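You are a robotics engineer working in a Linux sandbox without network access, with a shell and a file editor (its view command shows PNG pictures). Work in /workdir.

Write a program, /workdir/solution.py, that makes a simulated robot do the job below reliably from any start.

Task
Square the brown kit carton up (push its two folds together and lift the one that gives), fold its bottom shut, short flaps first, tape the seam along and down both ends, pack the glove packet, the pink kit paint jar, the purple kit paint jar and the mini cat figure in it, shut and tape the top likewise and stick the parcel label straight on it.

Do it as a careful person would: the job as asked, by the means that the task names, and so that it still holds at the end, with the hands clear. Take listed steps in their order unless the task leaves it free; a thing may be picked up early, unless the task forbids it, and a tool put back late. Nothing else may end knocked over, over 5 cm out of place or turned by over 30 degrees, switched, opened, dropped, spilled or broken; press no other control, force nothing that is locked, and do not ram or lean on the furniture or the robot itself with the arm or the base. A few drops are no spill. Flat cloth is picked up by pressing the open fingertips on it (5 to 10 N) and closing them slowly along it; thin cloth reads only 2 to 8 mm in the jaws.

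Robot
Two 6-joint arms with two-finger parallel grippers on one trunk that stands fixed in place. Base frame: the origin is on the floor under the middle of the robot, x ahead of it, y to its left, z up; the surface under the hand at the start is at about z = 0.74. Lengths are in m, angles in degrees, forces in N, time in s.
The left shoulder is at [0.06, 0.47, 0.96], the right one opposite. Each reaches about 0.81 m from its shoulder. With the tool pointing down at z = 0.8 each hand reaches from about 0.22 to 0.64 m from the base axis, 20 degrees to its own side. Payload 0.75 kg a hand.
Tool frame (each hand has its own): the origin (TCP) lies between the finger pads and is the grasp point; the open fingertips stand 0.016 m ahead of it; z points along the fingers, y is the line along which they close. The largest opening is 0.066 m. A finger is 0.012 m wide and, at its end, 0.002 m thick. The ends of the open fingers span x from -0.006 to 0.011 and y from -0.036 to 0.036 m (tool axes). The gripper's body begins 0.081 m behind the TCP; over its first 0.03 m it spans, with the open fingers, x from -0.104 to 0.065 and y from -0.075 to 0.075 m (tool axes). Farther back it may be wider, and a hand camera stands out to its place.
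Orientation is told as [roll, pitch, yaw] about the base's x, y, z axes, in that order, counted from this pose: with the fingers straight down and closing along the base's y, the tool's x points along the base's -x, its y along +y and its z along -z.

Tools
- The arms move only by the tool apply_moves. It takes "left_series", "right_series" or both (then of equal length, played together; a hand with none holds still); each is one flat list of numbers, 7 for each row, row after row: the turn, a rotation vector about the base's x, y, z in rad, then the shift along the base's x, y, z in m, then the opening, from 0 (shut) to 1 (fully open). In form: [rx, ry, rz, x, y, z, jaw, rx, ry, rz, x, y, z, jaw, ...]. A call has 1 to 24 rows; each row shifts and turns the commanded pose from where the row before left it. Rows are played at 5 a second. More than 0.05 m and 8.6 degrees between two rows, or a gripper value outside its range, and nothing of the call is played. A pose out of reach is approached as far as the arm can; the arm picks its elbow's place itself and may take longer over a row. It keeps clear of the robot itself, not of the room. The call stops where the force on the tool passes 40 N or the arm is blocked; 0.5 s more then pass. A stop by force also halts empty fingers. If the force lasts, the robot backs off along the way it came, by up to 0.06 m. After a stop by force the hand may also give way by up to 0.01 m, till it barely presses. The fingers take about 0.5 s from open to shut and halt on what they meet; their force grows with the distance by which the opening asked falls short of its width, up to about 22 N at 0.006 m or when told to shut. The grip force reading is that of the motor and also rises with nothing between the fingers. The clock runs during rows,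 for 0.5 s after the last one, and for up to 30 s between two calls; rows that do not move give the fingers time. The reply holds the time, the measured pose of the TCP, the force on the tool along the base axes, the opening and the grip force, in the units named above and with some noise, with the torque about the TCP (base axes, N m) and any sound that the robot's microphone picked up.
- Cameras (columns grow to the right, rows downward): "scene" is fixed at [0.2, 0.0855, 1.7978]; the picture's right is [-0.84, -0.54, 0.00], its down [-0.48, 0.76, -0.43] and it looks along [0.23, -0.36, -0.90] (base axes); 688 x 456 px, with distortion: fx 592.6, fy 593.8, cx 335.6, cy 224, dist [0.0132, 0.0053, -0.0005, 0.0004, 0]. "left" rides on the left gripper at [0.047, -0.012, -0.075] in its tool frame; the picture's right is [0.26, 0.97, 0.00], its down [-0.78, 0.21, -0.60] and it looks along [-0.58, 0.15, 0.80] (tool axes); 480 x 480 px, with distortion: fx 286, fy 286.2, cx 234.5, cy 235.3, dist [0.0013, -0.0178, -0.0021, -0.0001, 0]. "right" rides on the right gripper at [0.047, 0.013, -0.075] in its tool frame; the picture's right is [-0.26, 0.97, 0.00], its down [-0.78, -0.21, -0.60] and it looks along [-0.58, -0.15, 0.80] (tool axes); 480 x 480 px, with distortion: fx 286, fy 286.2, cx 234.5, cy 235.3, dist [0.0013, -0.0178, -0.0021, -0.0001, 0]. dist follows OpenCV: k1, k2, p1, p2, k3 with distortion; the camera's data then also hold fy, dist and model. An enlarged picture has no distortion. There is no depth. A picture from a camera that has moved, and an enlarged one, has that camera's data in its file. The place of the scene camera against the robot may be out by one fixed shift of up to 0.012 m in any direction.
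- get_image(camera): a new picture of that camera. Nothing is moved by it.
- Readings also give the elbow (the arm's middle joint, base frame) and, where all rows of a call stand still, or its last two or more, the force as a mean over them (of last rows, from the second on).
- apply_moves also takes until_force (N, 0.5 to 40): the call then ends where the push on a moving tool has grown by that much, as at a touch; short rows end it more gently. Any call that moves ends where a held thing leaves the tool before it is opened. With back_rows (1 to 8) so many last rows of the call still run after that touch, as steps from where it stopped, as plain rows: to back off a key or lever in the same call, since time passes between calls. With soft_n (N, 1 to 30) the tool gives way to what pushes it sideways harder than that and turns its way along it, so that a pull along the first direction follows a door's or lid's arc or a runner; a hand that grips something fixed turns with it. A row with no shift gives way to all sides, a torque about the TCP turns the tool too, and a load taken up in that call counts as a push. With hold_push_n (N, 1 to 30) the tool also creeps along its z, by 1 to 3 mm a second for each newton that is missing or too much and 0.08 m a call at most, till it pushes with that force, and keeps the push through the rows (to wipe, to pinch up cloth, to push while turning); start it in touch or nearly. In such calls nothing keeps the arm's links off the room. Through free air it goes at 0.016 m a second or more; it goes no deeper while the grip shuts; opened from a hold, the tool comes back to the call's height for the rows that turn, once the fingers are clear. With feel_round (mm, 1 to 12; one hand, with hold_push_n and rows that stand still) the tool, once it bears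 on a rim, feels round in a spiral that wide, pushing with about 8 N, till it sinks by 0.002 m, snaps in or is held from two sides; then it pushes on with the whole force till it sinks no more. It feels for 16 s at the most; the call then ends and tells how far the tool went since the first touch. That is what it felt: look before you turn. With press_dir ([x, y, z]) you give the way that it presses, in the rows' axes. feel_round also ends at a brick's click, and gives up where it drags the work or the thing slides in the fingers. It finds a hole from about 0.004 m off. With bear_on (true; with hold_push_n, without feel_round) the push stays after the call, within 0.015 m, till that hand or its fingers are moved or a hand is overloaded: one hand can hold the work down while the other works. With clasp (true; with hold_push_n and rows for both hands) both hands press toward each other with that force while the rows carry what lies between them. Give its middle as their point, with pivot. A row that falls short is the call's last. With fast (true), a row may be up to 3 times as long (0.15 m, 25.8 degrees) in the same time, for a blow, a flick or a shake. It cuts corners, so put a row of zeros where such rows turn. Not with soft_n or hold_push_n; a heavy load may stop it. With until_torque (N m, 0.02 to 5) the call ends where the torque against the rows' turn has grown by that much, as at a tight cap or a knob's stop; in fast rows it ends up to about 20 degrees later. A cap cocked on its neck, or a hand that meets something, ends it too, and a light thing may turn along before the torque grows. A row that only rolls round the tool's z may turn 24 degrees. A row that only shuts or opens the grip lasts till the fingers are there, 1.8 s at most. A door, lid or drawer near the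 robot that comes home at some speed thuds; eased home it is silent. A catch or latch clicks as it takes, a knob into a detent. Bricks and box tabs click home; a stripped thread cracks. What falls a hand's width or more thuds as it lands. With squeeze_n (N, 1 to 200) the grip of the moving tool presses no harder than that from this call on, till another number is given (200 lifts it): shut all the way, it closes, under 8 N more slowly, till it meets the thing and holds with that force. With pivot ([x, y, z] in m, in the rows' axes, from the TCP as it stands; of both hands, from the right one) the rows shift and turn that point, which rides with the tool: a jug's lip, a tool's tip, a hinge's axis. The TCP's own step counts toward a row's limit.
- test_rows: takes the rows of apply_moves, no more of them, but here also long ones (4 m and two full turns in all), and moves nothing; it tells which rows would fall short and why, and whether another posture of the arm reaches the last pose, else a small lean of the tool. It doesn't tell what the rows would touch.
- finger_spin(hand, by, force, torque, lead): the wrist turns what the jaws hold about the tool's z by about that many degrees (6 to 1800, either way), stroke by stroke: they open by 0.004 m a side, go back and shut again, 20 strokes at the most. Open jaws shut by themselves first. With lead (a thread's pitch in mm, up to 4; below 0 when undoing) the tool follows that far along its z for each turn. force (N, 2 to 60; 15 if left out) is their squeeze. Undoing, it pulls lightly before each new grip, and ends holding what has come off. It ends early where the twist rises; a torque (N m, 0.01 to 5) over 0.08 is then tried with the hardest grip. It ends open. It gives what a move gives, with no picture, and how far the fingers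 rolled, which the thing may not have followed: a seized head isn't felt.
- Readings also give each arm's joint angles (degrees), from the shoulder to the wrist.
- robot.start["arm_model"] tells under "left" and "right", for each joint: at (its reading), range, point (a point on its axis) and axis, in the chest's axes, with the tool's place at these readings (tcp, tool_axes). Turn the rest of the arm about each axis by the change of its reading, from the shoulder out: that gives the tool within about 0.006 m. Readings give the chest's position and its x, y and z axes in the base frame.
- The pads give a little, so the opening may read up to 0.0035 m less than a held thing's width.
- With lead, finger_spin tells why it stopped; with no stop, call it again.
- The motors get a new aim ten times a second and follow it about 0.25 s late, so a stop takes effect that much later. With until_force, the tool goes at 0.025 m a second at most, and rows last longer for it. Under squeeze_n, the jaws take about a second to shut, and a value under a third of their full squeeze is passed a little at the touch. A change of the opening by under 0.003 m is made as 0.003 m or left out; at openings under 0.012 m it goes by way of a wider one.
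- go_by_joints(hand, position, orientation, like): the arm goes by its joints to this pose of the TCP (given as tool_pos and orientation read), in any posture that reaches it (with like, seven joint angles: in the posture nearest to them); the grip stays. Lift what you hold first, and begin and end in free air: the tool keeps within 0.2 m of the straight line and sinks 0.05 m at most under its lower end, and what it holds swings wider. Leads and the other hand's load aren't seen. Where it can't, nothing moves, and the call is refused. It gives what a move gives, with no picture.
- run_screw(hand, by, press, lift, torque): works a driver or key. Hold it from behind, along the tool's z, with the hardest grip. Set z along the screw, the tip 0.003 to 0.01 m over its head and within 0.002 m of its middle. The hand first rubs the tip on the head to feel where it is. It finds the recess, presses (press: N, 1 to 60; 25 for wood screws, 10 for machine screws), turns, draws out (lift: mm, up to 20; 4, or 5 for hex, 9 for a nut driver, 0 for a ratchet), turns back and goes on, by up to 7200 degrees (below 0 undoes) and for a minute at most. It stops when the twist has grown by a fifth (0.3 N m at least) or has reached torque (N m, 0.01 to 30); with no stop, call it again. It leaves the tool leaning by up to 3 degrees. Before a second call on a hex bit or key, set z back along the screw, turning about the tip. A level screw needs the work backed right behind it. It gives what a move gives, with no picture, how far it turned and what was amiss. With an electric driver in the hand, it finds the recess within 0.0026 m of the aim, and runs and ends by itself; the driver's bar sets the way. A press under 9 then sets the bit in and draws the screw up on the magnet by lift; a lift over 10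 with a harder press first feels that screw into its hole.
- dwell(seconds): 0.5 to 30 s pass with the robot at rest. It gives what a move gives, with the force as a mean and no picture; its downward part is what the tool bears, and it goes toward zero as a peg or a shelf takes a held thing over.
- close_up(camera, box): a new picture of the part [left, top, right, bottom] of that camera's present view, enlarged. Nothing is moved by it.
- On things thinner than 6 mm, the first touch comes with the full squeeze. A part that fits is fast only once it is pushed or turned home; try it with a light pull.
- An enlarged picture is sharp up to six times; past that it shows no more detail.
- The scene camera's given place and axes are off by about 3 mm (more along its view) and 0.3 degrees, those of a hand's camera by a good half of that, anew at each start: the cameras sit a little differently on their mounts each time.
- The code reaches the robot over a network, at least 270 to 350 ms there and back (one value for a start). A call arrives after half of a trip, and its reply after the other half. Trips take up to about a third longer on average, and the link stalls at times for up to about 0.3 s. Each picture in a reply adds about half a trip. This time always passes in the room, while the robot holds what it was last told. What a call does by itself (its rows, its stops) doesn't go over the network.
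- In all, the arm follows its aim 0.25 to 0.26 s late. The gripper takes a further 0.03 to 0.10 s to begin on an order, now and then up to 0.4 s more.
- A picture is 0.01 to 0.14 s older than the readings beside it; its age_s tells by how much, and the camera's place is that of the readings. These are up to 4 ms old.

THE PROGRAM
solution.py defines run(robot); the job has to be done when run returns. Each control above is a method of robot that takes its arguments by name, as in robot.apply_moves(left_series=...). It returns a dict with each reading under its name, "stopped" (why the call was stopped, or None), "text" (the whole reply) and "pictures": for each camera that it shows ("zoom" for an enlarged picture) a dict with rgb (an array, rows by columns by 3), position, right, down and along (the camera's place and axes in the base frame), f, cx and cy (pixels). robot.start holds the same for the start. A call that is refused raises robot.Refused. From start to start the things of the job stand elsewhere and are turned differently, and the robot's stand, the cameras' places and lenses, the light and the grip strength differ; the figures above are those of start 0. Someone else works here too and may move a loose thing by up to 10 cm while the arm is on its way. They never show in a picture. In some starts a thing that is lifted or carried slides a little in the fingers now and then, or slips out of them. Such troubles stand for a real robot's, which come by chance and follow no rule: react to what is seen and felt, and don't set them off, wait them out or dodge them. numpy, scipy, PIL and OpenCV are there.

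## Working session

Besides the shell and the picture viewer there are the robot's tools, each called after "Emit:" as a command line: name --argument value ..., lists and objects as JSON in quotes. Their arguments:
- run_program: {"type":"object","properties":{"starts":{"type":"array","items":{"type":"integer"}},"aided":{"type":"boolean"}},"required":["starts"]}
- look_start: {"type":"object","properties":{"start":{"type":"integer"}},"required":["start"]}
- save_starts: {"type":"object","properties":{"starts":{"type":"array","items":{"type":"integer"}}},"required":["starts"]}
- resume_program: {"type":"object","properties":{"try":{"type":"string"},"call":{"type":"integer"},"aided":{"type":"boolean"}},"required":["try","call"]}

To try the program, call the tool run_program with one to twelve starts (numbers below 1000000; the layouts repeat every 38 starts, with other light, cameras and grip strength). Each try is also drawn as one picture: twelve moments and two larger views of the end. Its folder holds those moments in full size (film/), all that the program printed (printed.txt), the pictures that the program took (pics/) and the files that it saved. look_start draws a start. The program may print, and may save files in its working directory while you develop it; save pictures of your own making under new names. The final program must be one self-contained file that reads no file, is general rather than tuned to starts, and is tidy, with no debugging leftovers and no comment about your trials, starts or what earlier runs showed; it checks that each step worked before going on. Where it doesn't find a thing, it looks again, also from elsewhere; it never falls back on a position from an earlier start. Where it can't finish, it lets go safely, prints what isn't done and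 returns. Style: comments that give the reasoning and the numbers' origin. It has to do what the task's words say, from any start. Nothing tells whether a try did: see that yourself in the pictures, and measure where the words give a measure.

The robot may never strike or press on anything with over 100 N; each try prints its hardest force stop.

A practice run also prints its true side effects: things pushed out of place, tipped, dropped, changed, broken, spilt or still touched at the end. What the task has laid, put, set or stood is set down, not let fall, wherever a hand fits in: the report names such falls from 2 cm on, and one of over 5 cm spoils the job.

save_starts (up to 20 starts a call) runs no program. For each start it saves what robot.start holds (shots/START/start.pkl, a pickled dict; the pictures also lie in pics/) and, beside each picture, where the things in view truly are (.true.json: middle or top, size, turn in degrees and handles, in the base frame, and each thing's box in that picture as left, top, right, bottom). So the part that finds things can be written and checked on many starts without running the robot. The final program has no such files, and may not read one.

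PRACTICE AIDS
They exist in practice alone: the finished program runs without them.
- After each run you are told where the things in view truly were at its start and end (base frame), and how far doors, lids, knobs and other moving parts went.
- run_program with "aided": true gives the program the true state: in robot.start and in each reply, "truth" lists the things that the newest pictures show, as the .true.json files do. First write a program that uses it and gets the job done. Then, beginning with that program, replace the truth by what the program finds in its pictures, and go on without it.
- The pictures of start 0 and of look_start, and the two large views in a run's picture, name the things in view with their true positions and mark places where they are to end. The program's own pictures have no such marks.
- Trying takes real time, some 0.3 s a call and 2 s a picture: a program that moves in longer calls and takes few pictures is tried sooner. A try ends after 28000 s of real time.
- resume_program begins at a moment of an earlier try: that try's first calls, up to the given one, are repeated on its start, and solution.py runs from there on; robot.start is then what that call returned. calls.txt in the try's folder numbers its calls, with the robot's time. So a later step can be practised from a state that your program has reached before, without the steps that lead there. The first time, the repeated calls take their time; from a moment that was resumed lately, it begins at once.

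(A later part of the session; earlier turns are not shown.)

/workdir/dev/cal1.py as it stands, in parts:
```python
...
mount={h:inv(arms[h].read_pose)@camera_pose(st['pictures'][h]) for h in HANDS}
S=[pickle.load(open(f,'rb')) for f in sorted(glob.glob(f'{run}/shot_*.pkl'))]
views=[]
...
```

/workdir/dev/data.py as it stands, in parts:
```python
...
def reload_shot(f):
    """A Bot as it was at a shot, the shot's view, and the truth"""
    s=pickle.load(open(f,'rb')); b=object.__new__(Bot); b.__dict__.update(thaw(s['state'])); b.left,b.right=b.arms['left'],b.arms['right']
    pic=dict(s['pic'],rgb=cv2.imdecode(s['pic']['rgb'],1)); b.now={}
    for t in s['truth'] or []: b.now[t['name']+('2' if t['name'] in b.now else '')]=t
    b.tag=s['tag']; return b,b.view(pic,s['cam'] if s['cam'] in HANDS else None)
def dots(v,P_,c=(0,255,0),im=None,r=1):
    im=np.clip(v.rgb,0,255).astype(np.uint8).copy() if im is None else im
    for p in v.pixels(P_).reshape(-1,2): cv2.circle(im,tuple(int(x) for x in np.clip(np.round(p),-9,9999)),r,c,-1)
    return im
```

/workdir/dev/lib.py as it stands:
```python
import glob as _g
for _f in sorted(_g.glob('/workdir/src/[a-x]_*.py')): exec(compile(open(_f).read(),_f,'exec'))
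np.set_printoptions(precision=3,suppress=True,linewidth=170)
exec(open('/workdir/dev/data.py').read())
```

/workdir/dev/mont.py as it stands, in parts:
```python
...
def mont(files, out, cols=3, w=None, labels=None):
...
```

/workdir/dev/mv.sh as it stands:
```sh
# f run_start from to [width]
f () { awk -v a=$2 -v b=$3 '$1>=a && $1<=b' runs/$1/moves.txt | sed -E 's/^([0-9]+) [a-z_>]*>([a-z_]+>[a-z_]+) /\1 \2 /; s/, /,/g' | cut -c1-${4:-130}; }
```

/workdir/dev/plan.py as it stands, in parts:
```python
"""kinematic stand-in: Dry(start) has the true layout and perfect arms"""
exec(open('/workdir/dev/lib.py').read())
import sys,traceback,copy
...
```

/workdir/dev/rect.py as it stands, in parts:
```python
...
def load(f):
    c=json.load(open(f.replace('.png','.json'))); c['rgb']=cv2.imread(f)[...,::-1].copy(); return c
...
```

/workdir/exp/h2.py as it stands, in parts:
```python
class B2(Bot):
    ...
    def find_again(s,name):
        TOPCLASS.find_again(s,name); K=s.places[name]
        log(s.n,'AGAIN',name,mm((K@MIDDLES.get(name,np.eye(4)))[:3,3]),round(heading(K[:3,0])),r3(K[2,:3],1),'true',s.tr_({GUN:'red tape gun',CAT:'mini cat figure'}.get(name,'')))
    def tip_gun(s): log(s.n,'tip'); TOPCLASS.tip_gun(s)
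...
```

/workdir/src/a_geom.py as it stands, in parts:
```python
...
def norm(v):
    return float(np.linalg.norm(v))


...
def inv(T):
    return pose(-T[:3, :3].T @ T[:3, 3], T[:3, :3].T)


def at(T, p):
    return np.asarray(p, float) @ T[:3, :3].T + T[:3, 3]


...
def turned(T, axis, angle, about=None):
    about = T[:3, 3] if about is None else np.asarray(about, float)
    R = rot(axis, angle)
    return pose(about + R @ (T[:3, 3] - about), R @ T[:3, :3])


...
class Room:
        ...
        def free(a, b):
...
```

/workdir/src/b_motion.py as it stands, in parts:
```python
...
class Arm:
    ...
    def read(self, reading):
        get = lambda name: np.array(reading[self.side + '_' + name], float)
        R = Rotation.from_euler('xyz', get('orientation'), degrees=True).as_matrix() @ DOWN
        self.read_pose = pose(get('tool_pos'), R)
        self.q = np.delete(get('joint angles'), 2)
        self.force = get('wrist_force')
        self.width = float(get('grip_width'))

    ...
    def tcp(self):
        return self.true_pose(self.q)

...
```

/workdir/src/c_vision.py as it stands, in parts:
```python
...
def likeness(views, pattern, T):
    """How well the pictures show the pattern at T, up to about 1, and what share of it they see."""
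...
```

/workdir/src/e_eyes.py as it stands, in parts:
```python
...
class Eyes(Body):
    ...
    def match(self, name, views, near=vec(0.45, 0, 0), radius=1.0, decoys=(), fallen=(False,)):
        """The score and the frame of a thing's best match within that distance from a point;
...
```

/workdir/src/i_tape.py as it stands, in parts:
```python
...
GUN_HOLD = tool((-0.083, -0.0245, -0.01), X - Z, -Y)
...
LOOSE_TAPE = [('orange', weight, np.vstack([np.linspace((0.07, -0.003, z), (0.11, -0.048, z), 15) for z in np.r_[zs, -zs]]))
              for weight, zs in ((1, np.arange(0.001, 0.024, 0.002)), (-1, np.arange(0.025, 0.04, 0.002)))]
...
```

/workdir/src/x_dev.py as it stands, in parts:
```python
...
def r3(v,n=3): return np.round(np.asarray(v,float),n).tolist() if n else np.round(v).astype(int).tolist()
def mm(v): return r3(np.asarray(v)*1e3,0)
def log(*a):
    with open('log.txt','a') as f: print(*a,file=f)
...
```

View /workdir/v/a.png

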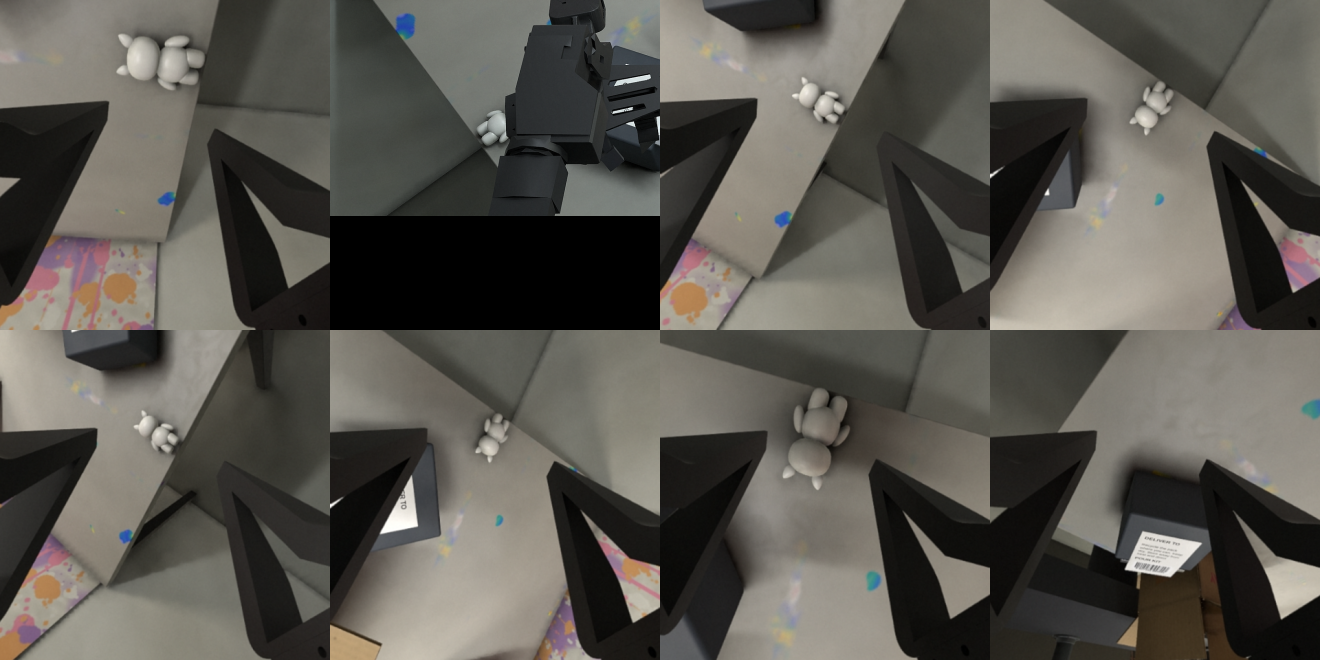

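```bash
cd /workdir && cat > /tmp/a4.py <<'EOF'
exec(open('/workdir/dev/lib.py').read())
import sys
def cat_track(d):
    last=None; out=[]
    for f in sorted(glob.glob(d+'/shot_*.pkl')):
        s=pickle.load(open(f,'rb')); t=next((t for t in s['truth'] or [] if t['name']=='mini cat figure'),None)
        if t and 'centre' in t:
            c=(mm(t['centre']),t['yaw'],t['tilt'])
            if last is None or norm(np.subtract(c[0],last[0]))>4 or abs(c[2]-last[2])>5: out.append(f"{f[-8:-4]} {s['tag'][-25:]} {c}"); last=c
    return out
print('\n'.join(cat_track('runs/121_start30')))
n=0
for d in sorted(glob.glob('runs/1[12]?_start*')):
    if d.startswith(('runs/119','runs/120')): continue
    o=cat_track(d); n+=1
    if any(int(re.findall(r'(\d+)\)$',x)[0])>20 for x in o): print(d,o)
print(n)
EOF
python3 /tmp/a4.py | cut -c1-600;  . dev/mv.sh; f 121_start30 112 135 75
```

```text
0003 survey>look_everywhere ([515, -133, 778], -91.0, 0)
0101 le>carry>pick>check_place ([282, 20, 778], -59.0, 0)
0133 m>push_feeder>check_place ([530, 325, 753], -7.0, 80)
0814 ck>carry>pick>check_place ([656, 320, 13], -166.0, 86)
runs/116_start17 ['0003 survey>look_everywhere ([479, 254, 778], -74.0, 0)', '0991 fill>pack ([320, -31, 782], -88.0, 0)', '1008 fill>place_box>insist ([359, -108, 782], -52.0, 0)', '1109 seal>insist ([288, 257, 853], 56.0, 137)']
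runs/116_start36 ['0003 survey>look_everywhere ([366, 70, 778], -58.0, 0)', '0054 le>carry>pick>check_place ([355, 464, 778], -30.0, 0)', '0619 ry>find_again>look_closer ([554, 407, 754], 61.0, 87)']
runs/117_start25 ['0003 survey>look_everywhere ([430, 250, 778], 177.0, 0)', '0684 fill>pack ([340, -30, 781], 90.0, 26)', '0700 fill>place_box>insist ([368, -105, 781], 126.0, 27)', '0750 shut_top>insist ([368, -109, 780], 128.0, 27)', '0887 tape_end>insist>place_box ([358, -110, 780], -152.0, 28)', '0902 tape_end>insist>place_box ([356, -127, 780], -57.0, 29)', '1003 stick_label ([360, -131, 780], -57.0, 29)']
runs/117_start6 ['0003 survey>look_everywhere ([442, 174, 778], -100.0, 0)', '0704 fill>pack ([313, -31, 782], 96.0, 1)', '0721 fill>place_box>insist ([354, -114, 782], 129.0, 1)', '0795 seal>insist ([413, -44, 779], -180.0, 47)', '0803 seal>insist>place_box ([415, -114, 779], 168.0, 47)', '0949 tape_end>insist>place_box ([375, -81, 779], -120.0, 47)', '0964 tape_end>insist>place_box ([368, -68, 779], -114.0, 47)', '0977 tape_end>insist>place_box ([305, -113, 779], -20.0, 47)', '1067 take_label ([318, -130, 779], -15.0, 47)']
runs/118_start15 ['0003 survey>look_everywhere ([633, -126, 778], -2.0, 0)', '0116 le>carry>pick>check_place ([326, 21, 778], 72.0, 0)', '0131 ry>find_again>look_closer ([464, 334, 753], 159.0, 80)', '0756 ck>carry>pick>check_place ([363, 367, 778], -28.0, 0)', '0764 ck>find_again>look_closer ([371, 365, 778], -28.0, 0)', '0794 fill>pack ([325, -32, 782], -86.0, 0)', '0810 fill>place_box>insist ([359, -115, 782], -52.0, 0)', '0862 shut_top>insist ([362, -119, 782], -50.0, 0)', '1019 tape_end>insist>place_box ([363, -115, 782], 120.0, 0)']
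runs/118_start30 ['0003 survey>look_everywhere ([515, -133, 778], -91.0, 0)', '0098 le>carry>pick>check_place ([337, 47, 754], -94.0, 87)']
runs/121_start30 ['0003 survey>look_everywhere ([515, -133, 778], -91.0, 0)', '0101 le>carry>pick>check_place ([282, 20, 778], -59.0, 0)', '0133 m>push_feeder>check_place ([530, 325, 753], -7.0, 80)', '0814 ck>carry>pick>check_place ([656, 320, 13], -166.0, 86)']
74
118 carry>pick L[3,-1,5]w55.8 R[-3,-4,0]w49.8 [472,-192,740] h-104.4 a2.0
120 pick>descend L[-3,-1,0]w55.8 R[-3,-4,0]w49.8 [472,-192,740] h-104.4 a2.
124 pick>shift L[-2,-1,-3]w25.6 R[-3,-4,0]w49.8 [472,-192,740] h-104.4 a2.0
126 carry>descend L[0,2,0]w25.6 R[-3,-4,0]w49.8 [472,-192,740] h-104.4 a2.0
127 clear_table>carry L[2,1,7]w25.6 R[-3,-4,0]w49.8 [472,-192,740] h-104.4 
129 release>shift L[2,1,2]w36.7 R[-3,-4,0]w49.8 [472,-192,740] h-104.4 a2.0
131 release>shift L[3,2,-1]w49.7 R[-3,-4,0]w49.8 [472,-192,740] h-104.4 a2.
```

```bash
cd /workdir && for d in runs/11[678]_start* runs/121_start*; do awk -v d=${d#runs/} '{ s=$0; gsub(/, /,",",s); n=split(s,a," "); for(i=3;i<=4;i++){ if (match(a[i],/w[0-9.]+/)) { w=substr(a[i],RSTART+1)+0; if (w>20 && w<36 && a[2] ~ /(clear_table|pack)>carry$/) o=o " " a[1] (a[2] ~ /pack/ ? "P" : "c") a[i] } } } END { if (o) print d o }' $d/moves.txt; done | sed -E 's/_start/_/' | cut -c1-130
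```

```text
116_10 72cL[1,-2,2]w31.9 691PL[1,-1,3]w30.4
116_17 985PL[1,-3,1]w30.3
116_19 736PL[1,-3,7]w30.3
116_22 695PL[0,-1,0]w30.0
116_23 48cL[0,2,0]w30.1
116_26 82cL[1,1,1]w30.4 626PL[1,-2,6]w30.1
116_27 759PL[-3,-2,1]w30.4
116_3 49cL[-1,0,0]w26.5 673PL[0,2,0]w30.4
116_30 87cR[1,-1,-1]w31.0 115cL[0,1,1]w26.3 778PL[-1,1,-1]w30.3
116_33 48cL[-1,0,1]w29.9 728PL[0,-2,2]w30.1
116_36 46cL[3,1,3]w28.5
117_0 94cL[1,1,0]w30.4 813PL[1,-1,5]w29.3
117_17 688PL[-1,-2,1]w30.3
117_2 67cL[0,0,1]w30.2 607PL[0,-1,2]w30.2
117_23 50cL[1,0,-1]w29.8 696PL[-2,-2,1]w30.1
117_25 678PL[1,-3,9]w23.5
117_3 47cL[-1,-1,1]w27.4 735PL[1,0,2]w30.4
117_30 91cR[1,-1,-1]w31.9 108cL[0,0,-1]w33.2
117_36 50cL[-1,0,0]w30.0 679PL[2,0,1]w30.3
117_4 94cL[1,2,1]w29.8 738PL[1,0,2]w30.4
117_6 698PL[0,-1,2]w30.2
117_7 72cL[1,1,1]w30.0 715PL[-1,0,5]w29.3
117_8 112cL[0,1,2]w30.4 686PL[-2,-2,3]w30.1
118_11 81cL[1,-1,1]w32.5 767PL[1,0,1]w30.3
118_12 85cL[1,1,3]w31.9 644PL[-2,-2,0]w30.4
118_13 95cL[-1,0,1]w33.3 634PL[0,1,-1]w30.2
118_14 69cL[0,0,-1]w31.7
118_15 106cR[-1,1,1]w28.4 749PL[0,0,1]w34.1 788PL[-2,-1,1]w30.1
118_18 51cL[0,2,0]w29.4 701PL[1,2,1]w26.3
118_20 67cL[1,1,-1]w30.2 590PL[1,0,-1]w30.2
118_21 686PL[0,-1,0]w30.2
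118_24 75cL[0,1,-1]w33.6 681PL[0,-1,0]w30.4
118_29 63cL[0,-1,-1]w31.1 759PL[0,-1,1]w30.0
118_30 90cR[0,-1,0]w31.3
118_9 121cL[-1,2,0]w33.1 675PL[0,-1,1]w29.8
121_14 49cL[0,1,-2]w30.2 657PL[-1,0,2]w30.2
121_15 83cR[-2,1,1]w28.2 105cL[2,3,2]w29.7 693PL[1,0,1]w29.9
121_30 92cR[2,0,-2]w29.8 127cL[2,1,7]w25.6 807PL[1,1,1]w33.9
121_32 86cR[0,0,0]w27.9 103cL[0,1,-1]w32.1 732PL[2,1,2]w30.2
121_34 613PL[1,-2,4]w30.3
121_35 591PL[1,1,0]w30.0
121_37 747PL[1,-1,6]w30.2
121_41 70cL[0,-3,0]w27.6 715PL[0,0,3]w30.4
121_55 741PL[-2,-1,1]w30.2
121_6 630PL[3,-2,5]w30.2
121_66 626PL[0,0,2]w30.2awk: fatal: cannot open file `runs/116_start25/moves.txt' for reading: No such file or directory
```

```bash
cd /workdir && grep -E 'tape|sight|RETRY|seal' runs/121_start14/log.txt | cut -c1-200; awk '$1>=938 && $1<=982' runs/121_start14/rolls.txt | cut -c1-100; grep -A3 -B3 'glov False' runs/121_start6/log.txt | cut -c1-150
```

```text
flat [471, -93, 740] h-89.6 a2.0 gauge [0, 0, 0] 0.0 edges 0.272 0.420 labe[-3, 2, 0] tape[-1, 4, 4] pink[-2, 2] purp[-3, 1] glov[-2, 1, 0] cat [-4, 0, 5]
317 seal [357,-118] h126.5 sk2.4 n92 f97? l53 r53 n~101
320 check tape ok [1, 4, 1]
329 sight 0.34 droop 3.0 true 0.2
379 tape  F -38,-24,-3 S -99,-81,-63,-46,-28,-10,7,32,49,66,92 | lat,rot [4, -1] [13, 3]
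392 tape_end [361,-119] h126.3 sk2.5 n91 f97? l90 r90 n~101
425 check tape ok [2, 4, 2]
433 sight 0.39 droop 3.0 true 3.8
485 tape  F -31,-24,-3,17 S -90,-72,-54,-37,-19,-2,15,41,58,75,100 | lat,rot [0, -1] [9, 4]
496 tape_end [365,-121] h112.9 sk2.5 n94 f97? l90 r90 n~101 moved[7,-6],1
794 seal [375,-127] h130.0 sk-2.6 n93 f94? l46 r48? ERR[-4,-3],0.1 moved[10,-8],4
799 check tape ok [1, 4, 1]
808 sight 0.36 droop 3.0 true 2.7
859 tape  F -52 snap-38,-38,-31,-10 S -99,-81,-63,-46,-28,-10,15,32,49,66,83 | lat,rot [1, -1] [10, 1]
870 tape_end [375,-127] h129.9 sk-2.6 n93 f94? l90 r90? ERR[-3,-2],0.2
918 check tape ok [2, 4, 1]
929 sight 0.38 droop 3.0 true 0.6
980 tape  F -52 F snap45 F -52,-45 snap11,11 F snap-52,-52 F snap45 | lat,rot [11, 0] [14, 4]
980 RETRY Trying again, as the tape does not stick to the end of the carton. step>tape>tape>tape_up
996 tape_end [361,-110] h119.9 sk-2.6 n91 f94? l90 r90?
999 check tape ok [1, 4, 1]
1009 sight 0.41 droop 3.0 true 3.1
1060 tape  F -52 snap18,18 F snap-52,-52 F snap45 F | lat,rot [11, 3] [12, 5]
1060 RETRY Trying again, as the tape does not stick to the end of the carton. step>tape>tape>tape_up
1079 tape_end [361,-111] h119.9 sk-2.6 n91 f94? l90 r90? ERR[-3,1],0.1
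1082 check tape ok [1, 4, 2]
1090 sight 0.39 droop 3.0 true 3.0
1140 tape  F -52 snap-38,-38,-24,-3,17 S -81,-72,-54,-37,-19,7,24,41,58,75,92 | lat,rot [-2, -1] [9, 3]
1152 tape_end [362,-113] h119.9 sk-2.6 n91 f94? l90 r90?
938 F -52 -18 ['rip'] [-53, 11, 0] in hand [0, 0, 0] [-3, 4, 4] box [-4, -2, -2]
939 F -45 -18  [-53, 11, 1] in hand [1, 0, 2] [-3, 10, 2] box [-4, -2, -2]
940 F -38 -18  [-43, 19, 0] in hand [-1, -1, 1] [-3, 8, 6] box [-4, -2, -2]
941 F -31 -18  [-37, 15, 1] in hand [1, 0, 2] [-3, 12, 3] box [-4, -2, -2]
942 F -24 -18  [-29, 15, 0] in hand [0, 0, 2] [-2, 10, 4] box [-4, -2, -2]
943 F -17 -18  [-21, 17, 0] in hand [0, -1, 2] [-2, 10, 5] box [-4, -2, -2]
944 F -10 -18  [-13, 14, 0] in hand [1, 0, 2] [-2, 10, 2] box [-4, -2, -2]
945 F -3 -18  [-8, 16, 0] in hand [0, -1, 2] [-1, 11, 5] box [-4, -2, -2]
946 F 4 -18  [6, 17, -3] in hand [-1, -1, 2] [-3, 12, 6] box [-4, -2, -2]
947 F 11 -18  [13, 15, -9] in hand [0, 0, 2] [-2, 11, 4] box [-4, -2, -2]
948 F 18 -18  [15, 18, -12] in hand [0, -1, 2] [-3, 10, 5] box [-4, -2, -2]
949 F 25 -18  [21, 17, -13] in hand [0, 0, 2] [-3, 10, 3] box [-4, -2, -2]
950 F 45 20 ['snap'] [43, 18, 26] in hand [0, -1, 2] [-3, 10, 5] box [-4, -2, -2]
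951 F -52 15  [-54, 15, 19] in hand [0, 0, 2] [-3, 10, 5] box [-4, -2, -2]
952 F -52 -23 ['rip'] [-62, 13, 0] in hand [0, -2, 2] [-2, 11, 9] box [-4, -2, -2]
953 F -45 -23 ['rip'] [-60, 14, 0] in hand [0, 0, 4] [-2, 17, 4] box [-4, -2, -2]
954 F -38 -23  [-53, 17, 1] in hand [0, 0, 5] [-1, 20, 3] box [-4, -2, -2]
955 F -31 -23  [-41, 15, 0] in hand [0, 0, 5] [-1, 19, 3] box [-4, -2, -2]
956 F -24 -23  [-34, 15, 0] in hand [0, 0, 4] [-2, 18, 2] box [-4, -2, -2]
957 F -17 -23  [-30, 14, 1] in hand [0, 0, 5] [-1, 20, 1] box [-4, -2, -2]
958 F -10 -23  [-21, 14, 1] in hand [1, 0, 5] [-2, 20, 2] box [-4, -2, -2]
959 F -3 -23  [-13, 16, -1] in hand [-1, 0, 4] [-2, 18, 4] box [-4, -2, -2]
960 F 4 -23  [-8, 16, 0] in hand [-1, 0, 5] [-1, 19, 5] box [-4, -2, -2]
961 F 11 -23 ['snap', 'rip'] [8, 13, -5] in hand [0, 0, 4] [-2, 18, 3] box [-4, -2, -2]
962 F 18 -23  [13, 15, -17] in hand [1, 0, 4] [-1, 16, 2] box [-4, -2, -2]
963 F 25 -23  [19, 14, -19] in hand [1, 1, 3] [-2, 14, -2] box [-4, -2, -2]
964 F 32 -23  [24, 11, -17] in hand [1, 1, 4] [-2, 15, -1] box [-4, -2, -2]
965 F 45 20  [38, 12, 27] in hand [1, 1, 3] [-2, 15, 1] box [-4, -2, -2]
966 F -52 15 ['snap'] [-58, 10, 20] in hand [1, 1, 3] [-2, 15, 0] box [-4, -2, -2]
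967 F -52 -28 ['rip'] [-65, 14, 1] in hand [-2, -1, 4] [-3, 16, 8] box [-4, -2, -2]
968 F -45 -28  [-62, 14, 0] in hand [0, 0, 5] [-1, 20, 2] box [-4, -2, -2]
969 F -38 -28  [-54, 20, 0] in hand [-1, 0, 6] [-1, 23, 4] box [-4, -2, -2]
970 F -31 -28  [-45, 15, 0] in hand [-1, 0, 6] [-1, 24, 3] box [-4, -2, -2]
971 F -24 -28  [-41, 12, 0] in hand [0, 1, 6] [-1, 24, 1] box [-4, -2, -2]
972 F -17 -28  [-33, 11, 0] in hand [0, 1, 6] [-1, 25, 1] box [-4, -2, -2]
973 F -10 -28  [-26, 14, 0] in hand [-1, 0, 6] [-1, 24, 3] box [-4, -2, -2]
974 F -3 -28  [-18, 11, 0] in hand [0, 1, 6] [-1, 25, 1] box [-4, -2, -2]
975 F 4 -28  [-12, 13, 1] in hand [0, 0, 7] [-1, 25, 2] box [-4, -2, -2]
976 F 11 -28  [-5, 13, 1] in hand [0, 0, 7] [-1, 25, 1] box [-4, -2, -2]
977 F 18 -28  [14, 15, -13] in hand [-1, 0, 5] [-1, 21, 3] box [-4, -2, -2]
978 F 25 -28  [20, 16, -20] in hand [-1, 0, 3] [-2, 14, 3] box [-4, -2, -2]
979 F 32 -28  [23, 13, -22] in hand [0, 1, 3] [-2, 15, 0] box [-4, -2, -2]
980 F 45 20 ['snap'] [37, 13, 27] in hand [0, 1, 4] [-1, 16, 2] box [-4, -2, -2]
514 fill [400,-133] h173.1 sk-2.6 n0 f-0 l-61 r-59
529 place_box [317,-36] h90.6 sk-2.6 n-1 f1 l-61 r-59
531 check glov None [3, -3, 1]
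531 carry left glov False [330, -83, 766] lean 8
534 check glov None [2, -2, 0]
534 carry left glov False [330, -83, 766] lean 8
636 in box [('glove', [-46, -10, -85], 89, 0), ('kit p', [12, -44, -76], -26, 0), ('kit p', [11, 47, -76], 88, 0), ('mini ', [5, -5, -63], 5, 0)]
649 place_box [360,-111] h123.1 sk-2.6 n-1 f1 l-61 r-59
700 shut_top [358,-109] h122.0 sk-2.6 n88 f92 l-60 r-58 n~95
```

```bash
cd /workdir && cat > /tmp/a5.py <<'EOF'
import glob,re,numpy as np
rows=[]
for d in sorted(glob.glob('runs/11[678]_start*')+glob.glob('runs/121_start*')):
    try: L=open(d+'/log.txt').read().split('\n'); R=open(d+'/rolls.txt').read().split('\n')
    except: continue
    S=[(int(m[1]),float(m[2]),float(m[3]),float(m[4])) for l in L for m in [re.match(r'(\d+) sight ([-\d.]+) droop ([-\d.]+) true ([-\d.]+)',l)] if m]
    for k,(n,sc,est,tr) in enumerate(S):
        end=S[k+1][0] if k+1<len(S) else 9999; F=[];Sm=[];bx=[]
        for l in R:
            m=re.match(r"(\d+) ([FS]) (-?\d+) (-?\d+) (\[.*?'\])? ?\[(-?\d+), (-?\d+), (-?\d+)\].*box \[(-?\d+), (-?\d+)",l)
            if m and n<int(m[1])<end and int(m[4])<0: (F if m[2]=='F' else Sm).append(int(m[7])); bx.append(int(m[10]))
        if F: rows.append((d[5:].replace('start',''),n,sc,est,tr,np.median(F[:8]),np.median(Sm) if Sm else np.nan,np.max(np.abs(Sm)) if Sm else np.nan,bx[0],len(F)))
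A=np.array([r[1:] for r in rows])
for name,m in (('sighted',A[:,1]>0.5),('blind',A[:,1]<=0.5)):
    a=A[m]; print(name,len(a),'F lat',a[:,4].mean().round(1),a[:,4].std().round(1),np.percentile(a[:,4],[0,5,95,100]),'S',np.nanmean(a[:,5]).round(1),np.nanstd(a[:,5]).round(1),'max',np.nanpercentile(a[:,6],[50,95,100]),'true droop',a[:,3].mean().round(1),a[:,3].std().round(1),'est-true',(a[:,2]-a[:,3]).mean().round(1),(a[:,2]-a[:,3]).std().round(1))
for r in rows:
    if abs(r[5])>10 or r[-1]>14 or r[7]>13: print(r[0],r[1],*[f'{x:.2f}' for x in r[2:5]],*r[5:])
print(np.histogram(A[:,1],np.arange(-0.05,1,0.1))[0])
EOF
python3 /tmp/a5.py
```

```text
sighted 155 F lat 1.7 3.5 [-5.5  -3.    7.15 18.5 ] S 2.7 4.1 max [ 7. 13. 86.] true droop 3.5 1.8 est-true -0.3 1.0
blind 19 F lat 5.0 5.7 [-2.5  -2.5  14.55 15.  ] S 3.6 3.8 max [ 8.   18.25 34.  ] true droop 3.0 1.4 est-true 0.0 1.4
116_17 505 0.65 3.30 3.20 3.0 14.0 24 1 11
116_17 599 0.65 3.50 3.40 4.5 12.5 20 1 10
116_17 689 0.66 3.50 3.10 4.5 14.0 16 1 10
116_19 1021 0.70 1.30 3.60 -3.5 0.0 4 1 21
116_22 401 0.78 2.80 3.50 3.5 nan nan 1 38
116_33 860 0.71 4.70 4.50 11.5 9.0 11 -1 10
117_0 520 0.77 2.80 4.30 0.0 21.0 86 0 12
117_0 950 0.79 1.00 3.10 7.0 3.0 5 1 24
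117_0 1088 0.78 1.50 3.90 5.0 8.0 12 1 24
117_36 392 0.77 0.20 2.20 18.5 nan nan 0 38
117_6 387 0.79 3.50 3.70 14.0 nan nan 0 38
118_21 293 0.23 3.00 3.90 12.5 nan nan -1 38
118_21 816 0.31 3.00 4.20 0.0 7.0 8 0 24
121_14 329 0.34 3.00 0.20 12.0 9.0 13 -2 10
121_14 929 0.38 3.00 0.60 15.0 nan nan -2 38
121_14 1009 0.41 3.00 3.10 14.5 nan nan -2 38
121_30 389 0.42 3.00 3.50 -2.0 5.0 34 1 9
121_37 383 0.67 6.20 5.10 6.0 10.0 14 -1 11
121_66 412 0.65 4.50 4.30 4.0 6.0 14 0 11
[ 4  1  1  6  6  3  5 63 85  0]
```

```bash
cd /workdir && grep -E 'tape|sight|RETRY|seal|!!' runs/121_start30/log.txt | cut -c1-200 | head -14; awk '$1>=404 && $1<=440' runs/121_start30/rolls.txt | cut -c1-100; cat > /tmp/a6.py <<'EOF'
exec(open('/workdir/dev/lib.py').read())
ims=[]
for f in ['121_start14/shot_0929','121_start30/shot_0389','121_start32/shot_0876','121_start41/shot_0858','118_start21/shot_0293','121_start37/shot_0383']:
    b,v=reload_shot(f'runs/{f}.pkl'); T=b.right.tcp@inv(turned(GUN_HOLD,Y,-3))
    im=v.rgb*(0.5+0.5*v.free[...,None]); ims.append(dots(v,at(T,LOOSE_TAPE[0][2][::3]),im=im.astype(np.uint8)))
    holds=[turned(GUN_HOLD,Y,d) for d in np.arange(-10,4,1)]
    print(f,r3([likeness([v],LOOSE_TAPE,b.right.tcp@inv(h))[0] for h in holds],2))
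mont(ims,3,420)
EOF
python3 /tmp/a6.py
```

```text
flat [472, -192, 740] h-104.4 a2.0 gauge [1, 2, 0] 0.2 edges 0.228 0.368 labe[1, -1, 0] tape? pink[0, 0] purp[2, -2] glov[1, -1, 0] cat [1, -2, 1]
360 seal [361,-117] h125.0 sk2.6 n97 f92 l53 r53 n~104
371 !!  row 3 (right ): the held thing left the tool seal>tape_end>insist>take_gun>shift
389 sight 0.42 droop 3.0 true 3.5
437 tape  F -38,-24,-10,10 S -54 S -108 S | lat,rot [-5, -1] [1, 7]
437 RETRY Trying again, as the tape does not stick to the seam. step>tape>tape>tape_seam
457 tape_end [359,-110] h125.0 sk0.5 n97 f95 l90 r91 n~104
475 sight 0.63 droop 1.7 true 1.4
527 tape  F -38,-24,-3 S -99,-81,-63,-46,-28,-10,7,24,41,58,83,100 | lat,rot [-11, -1] [1, 3]
540 tape_end [361,-112] h125.0 sk0.6 n97 f95 l91 r91 n~104
584 sight 0.70 droop 9.0 true 6.9
635 tape  F -31,-17,4 S -99,-81,-63,-46,-28,-10,7,24,41,58,83,100 | lat,rot [-4, -1] [9, 4]
648 tape_end [355,-120] h126.1 sk0.6 n95 f97 l91 r90 n~104
808 !!  ['heard: thud'] fill>pack>carry>release>grip
404 F -24 -18 ['rip'] [-28, -2, -1] in hand [-1, 4, 0] [2, 4, -11] box [5, 1, 0]
405 F -17 -18  [-23, -2, 0] in hand [0, 4, 1] [2, 7, -13] box [5, 1, 0]
406 F -10 -18 ['rip'] [-16, 0, 0] in hand [-1, 3, 1] [3, 7, -10] box [5, 1, 0]
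407 F 10 -18 ['rip'] [10, -2, -8] in hand [0, 4, 1] [2, 7, -13] box [5, 1, 0]
408 F 38 -8  [33, 1, -4] in hand [0, 4, 1] [2, 6, -12] box [5, 1, 0]
409 S -100 25  [-106, 0, 23] in hand [-3, 3, 1] [3, 7, -8] box [5, 1, 0]
410 S -99 12  [-108, -2, 12] in hand [-1, 3, 0] [3, 5, -11] box [5, 1, 0]
411 S -99 -8  [-115, -9, -5] in hand [2, 4, 0] [3, 5, -14] box [5, 1, 0]
412 S -99 -12  [-119, -9, -8] in hand [1, 4, 0] [3, 4, -13] box [5, 1, 0]
413 S -90 -16  [-118, -9, -7] in hand [1, 3, 1] [3, 8, -12] box [5, 1, 0]
414 S -81 -16  [-117, -4, -7] in hand [-1, 3, 5] [6, 20, -10] box [5, 1, 0]
415 S -72 -16  [-116, -6, -7] in hand [-2, 3, 7] [7, 25, -11] box [5, 1, 0]
416 S -63 -16  [-115, -5, -6] in hand [-4, 3, 7] [6, 26, -9] box [5, 1, 0]
417 S -54 -16 ['rip'] [-81, -5, -2] in hand [-5, 2, 7] [7, 28, -4] box [5, 1, 0]
419 S -108 12  [-102, 8, 8] in hand [0, 3, 0] [5, 3, -8] box [5, 1, 0]
420 S -108 -10 ['rip'] [-107, 1, -2] in hand [1, 1, -1] [5, 1, -2] box [5, 1, 0]
421 S -108 -10  [-116, 6, -7] in hand [1, 1, -1] [4, 0, -2] box [5, 1, 0]
422 S -99 -15  [-116, 5, -8] in hand [0, 0, -1] [4, 1, 0] box [5, 1, 0]
423 S -90 -17  [-118, 4, -8] in hand [0, 0, 1] [6, 7, 0] box [5, 1, 0]
424 S -81 -17  [-117, 4, -7] in hand [0, 0, 6] [8, 21, 0] box [5, 1, 0]
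425 S -72 -17  [-117, 5, -7] in hand [-1, 0, 6] [8, 25, 2] box [5, 1, 0]
426 S -63 -18  [-118, 8, -7] in hand [-4, -1, 8] [9, 31, 6] box [5, 1, 0]
428 S -108 12  [-95, 19, 7] in hand [-2, -1, -1] [7, 2, 7] box [5, 1, 0]
429 S -108 -12  [-100, 12, -1] in hand [3, -5, -1] [5, -1, 16] box [5, 1, 0]
430 S -108 -11  [-114, 25, -4] in hand [0, -5, -1] [5, 0, 19] box [5, 1, 0]
431 S -99 -13  [-119, 28, -9] in hand [0, -5, -1] [5, 1, 19] box [5, 1, 0]
432 S -90 -18  [-122, 30, -15] in hand [-2, -6, 3] [7, 12, 23] box [5, 1, 0]
433 S -81 -20  [-125, 27, -17] in hand [-3, -6, 7] [9, 29, 22] box [5, 1, 0]
434 S -72 -20  [-124, 28, -17] in hand [-3, -7, 7] [9, 29, 25] box [5, 1, 0]
435 S -63 -20  [-124, 34, -8] in hand [-7, -9, 10] [7, 39, 33] box [5, 1, 0]
437 S -108 12  [-96, 46, 10] in hand [-4, -9, 0] [6, 4, 35] box [5, 1, 0]
121_start14/shot_0929 [0.27, 0.32, 0.34, 0.37, 0.37, 0.36, 0.32, 0.25, 0.23, 0.2, 0.17, 0.13, 0.1, 0.05]
121_start30/shot_0389 [0.23, 0.24, 0.26, 0.29, 0.33, 0.37, 0.41, 0.36, 0.29, 0.21, 0.12, 0.06, 0.01, -0.02]
121_start32/shot_0876 [-0.17, -0.12, -0.08, -0.07, 0.21, 0.31, 0.22, 0.15, 0.1, 0.06, 0.07, 0.05, 0.05, 0.04]
121_start41/shot_0858 [0.0, 0.0, 0.0, 0.0, 0.0, 0.0, 0.0, 0.0, 0.0, 0.0, 0.0, 0.0, 0.0, 0.0]
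118_start21/shot_0293 [-0.07, -0.07, -0.06, -0.06, -0.02, 0.03, 0.08, 0.13, 0.18, 0.23, 0.21, 0.2, 0.19, 0.21]
121_start37/shot_0383 [0.41, 0.5, 0.57, 0.63, 0.66, 0.58, 0.46, 0.35, 0.25, 0.18, 0.1, 0.05, 0.01, -0.04]
```

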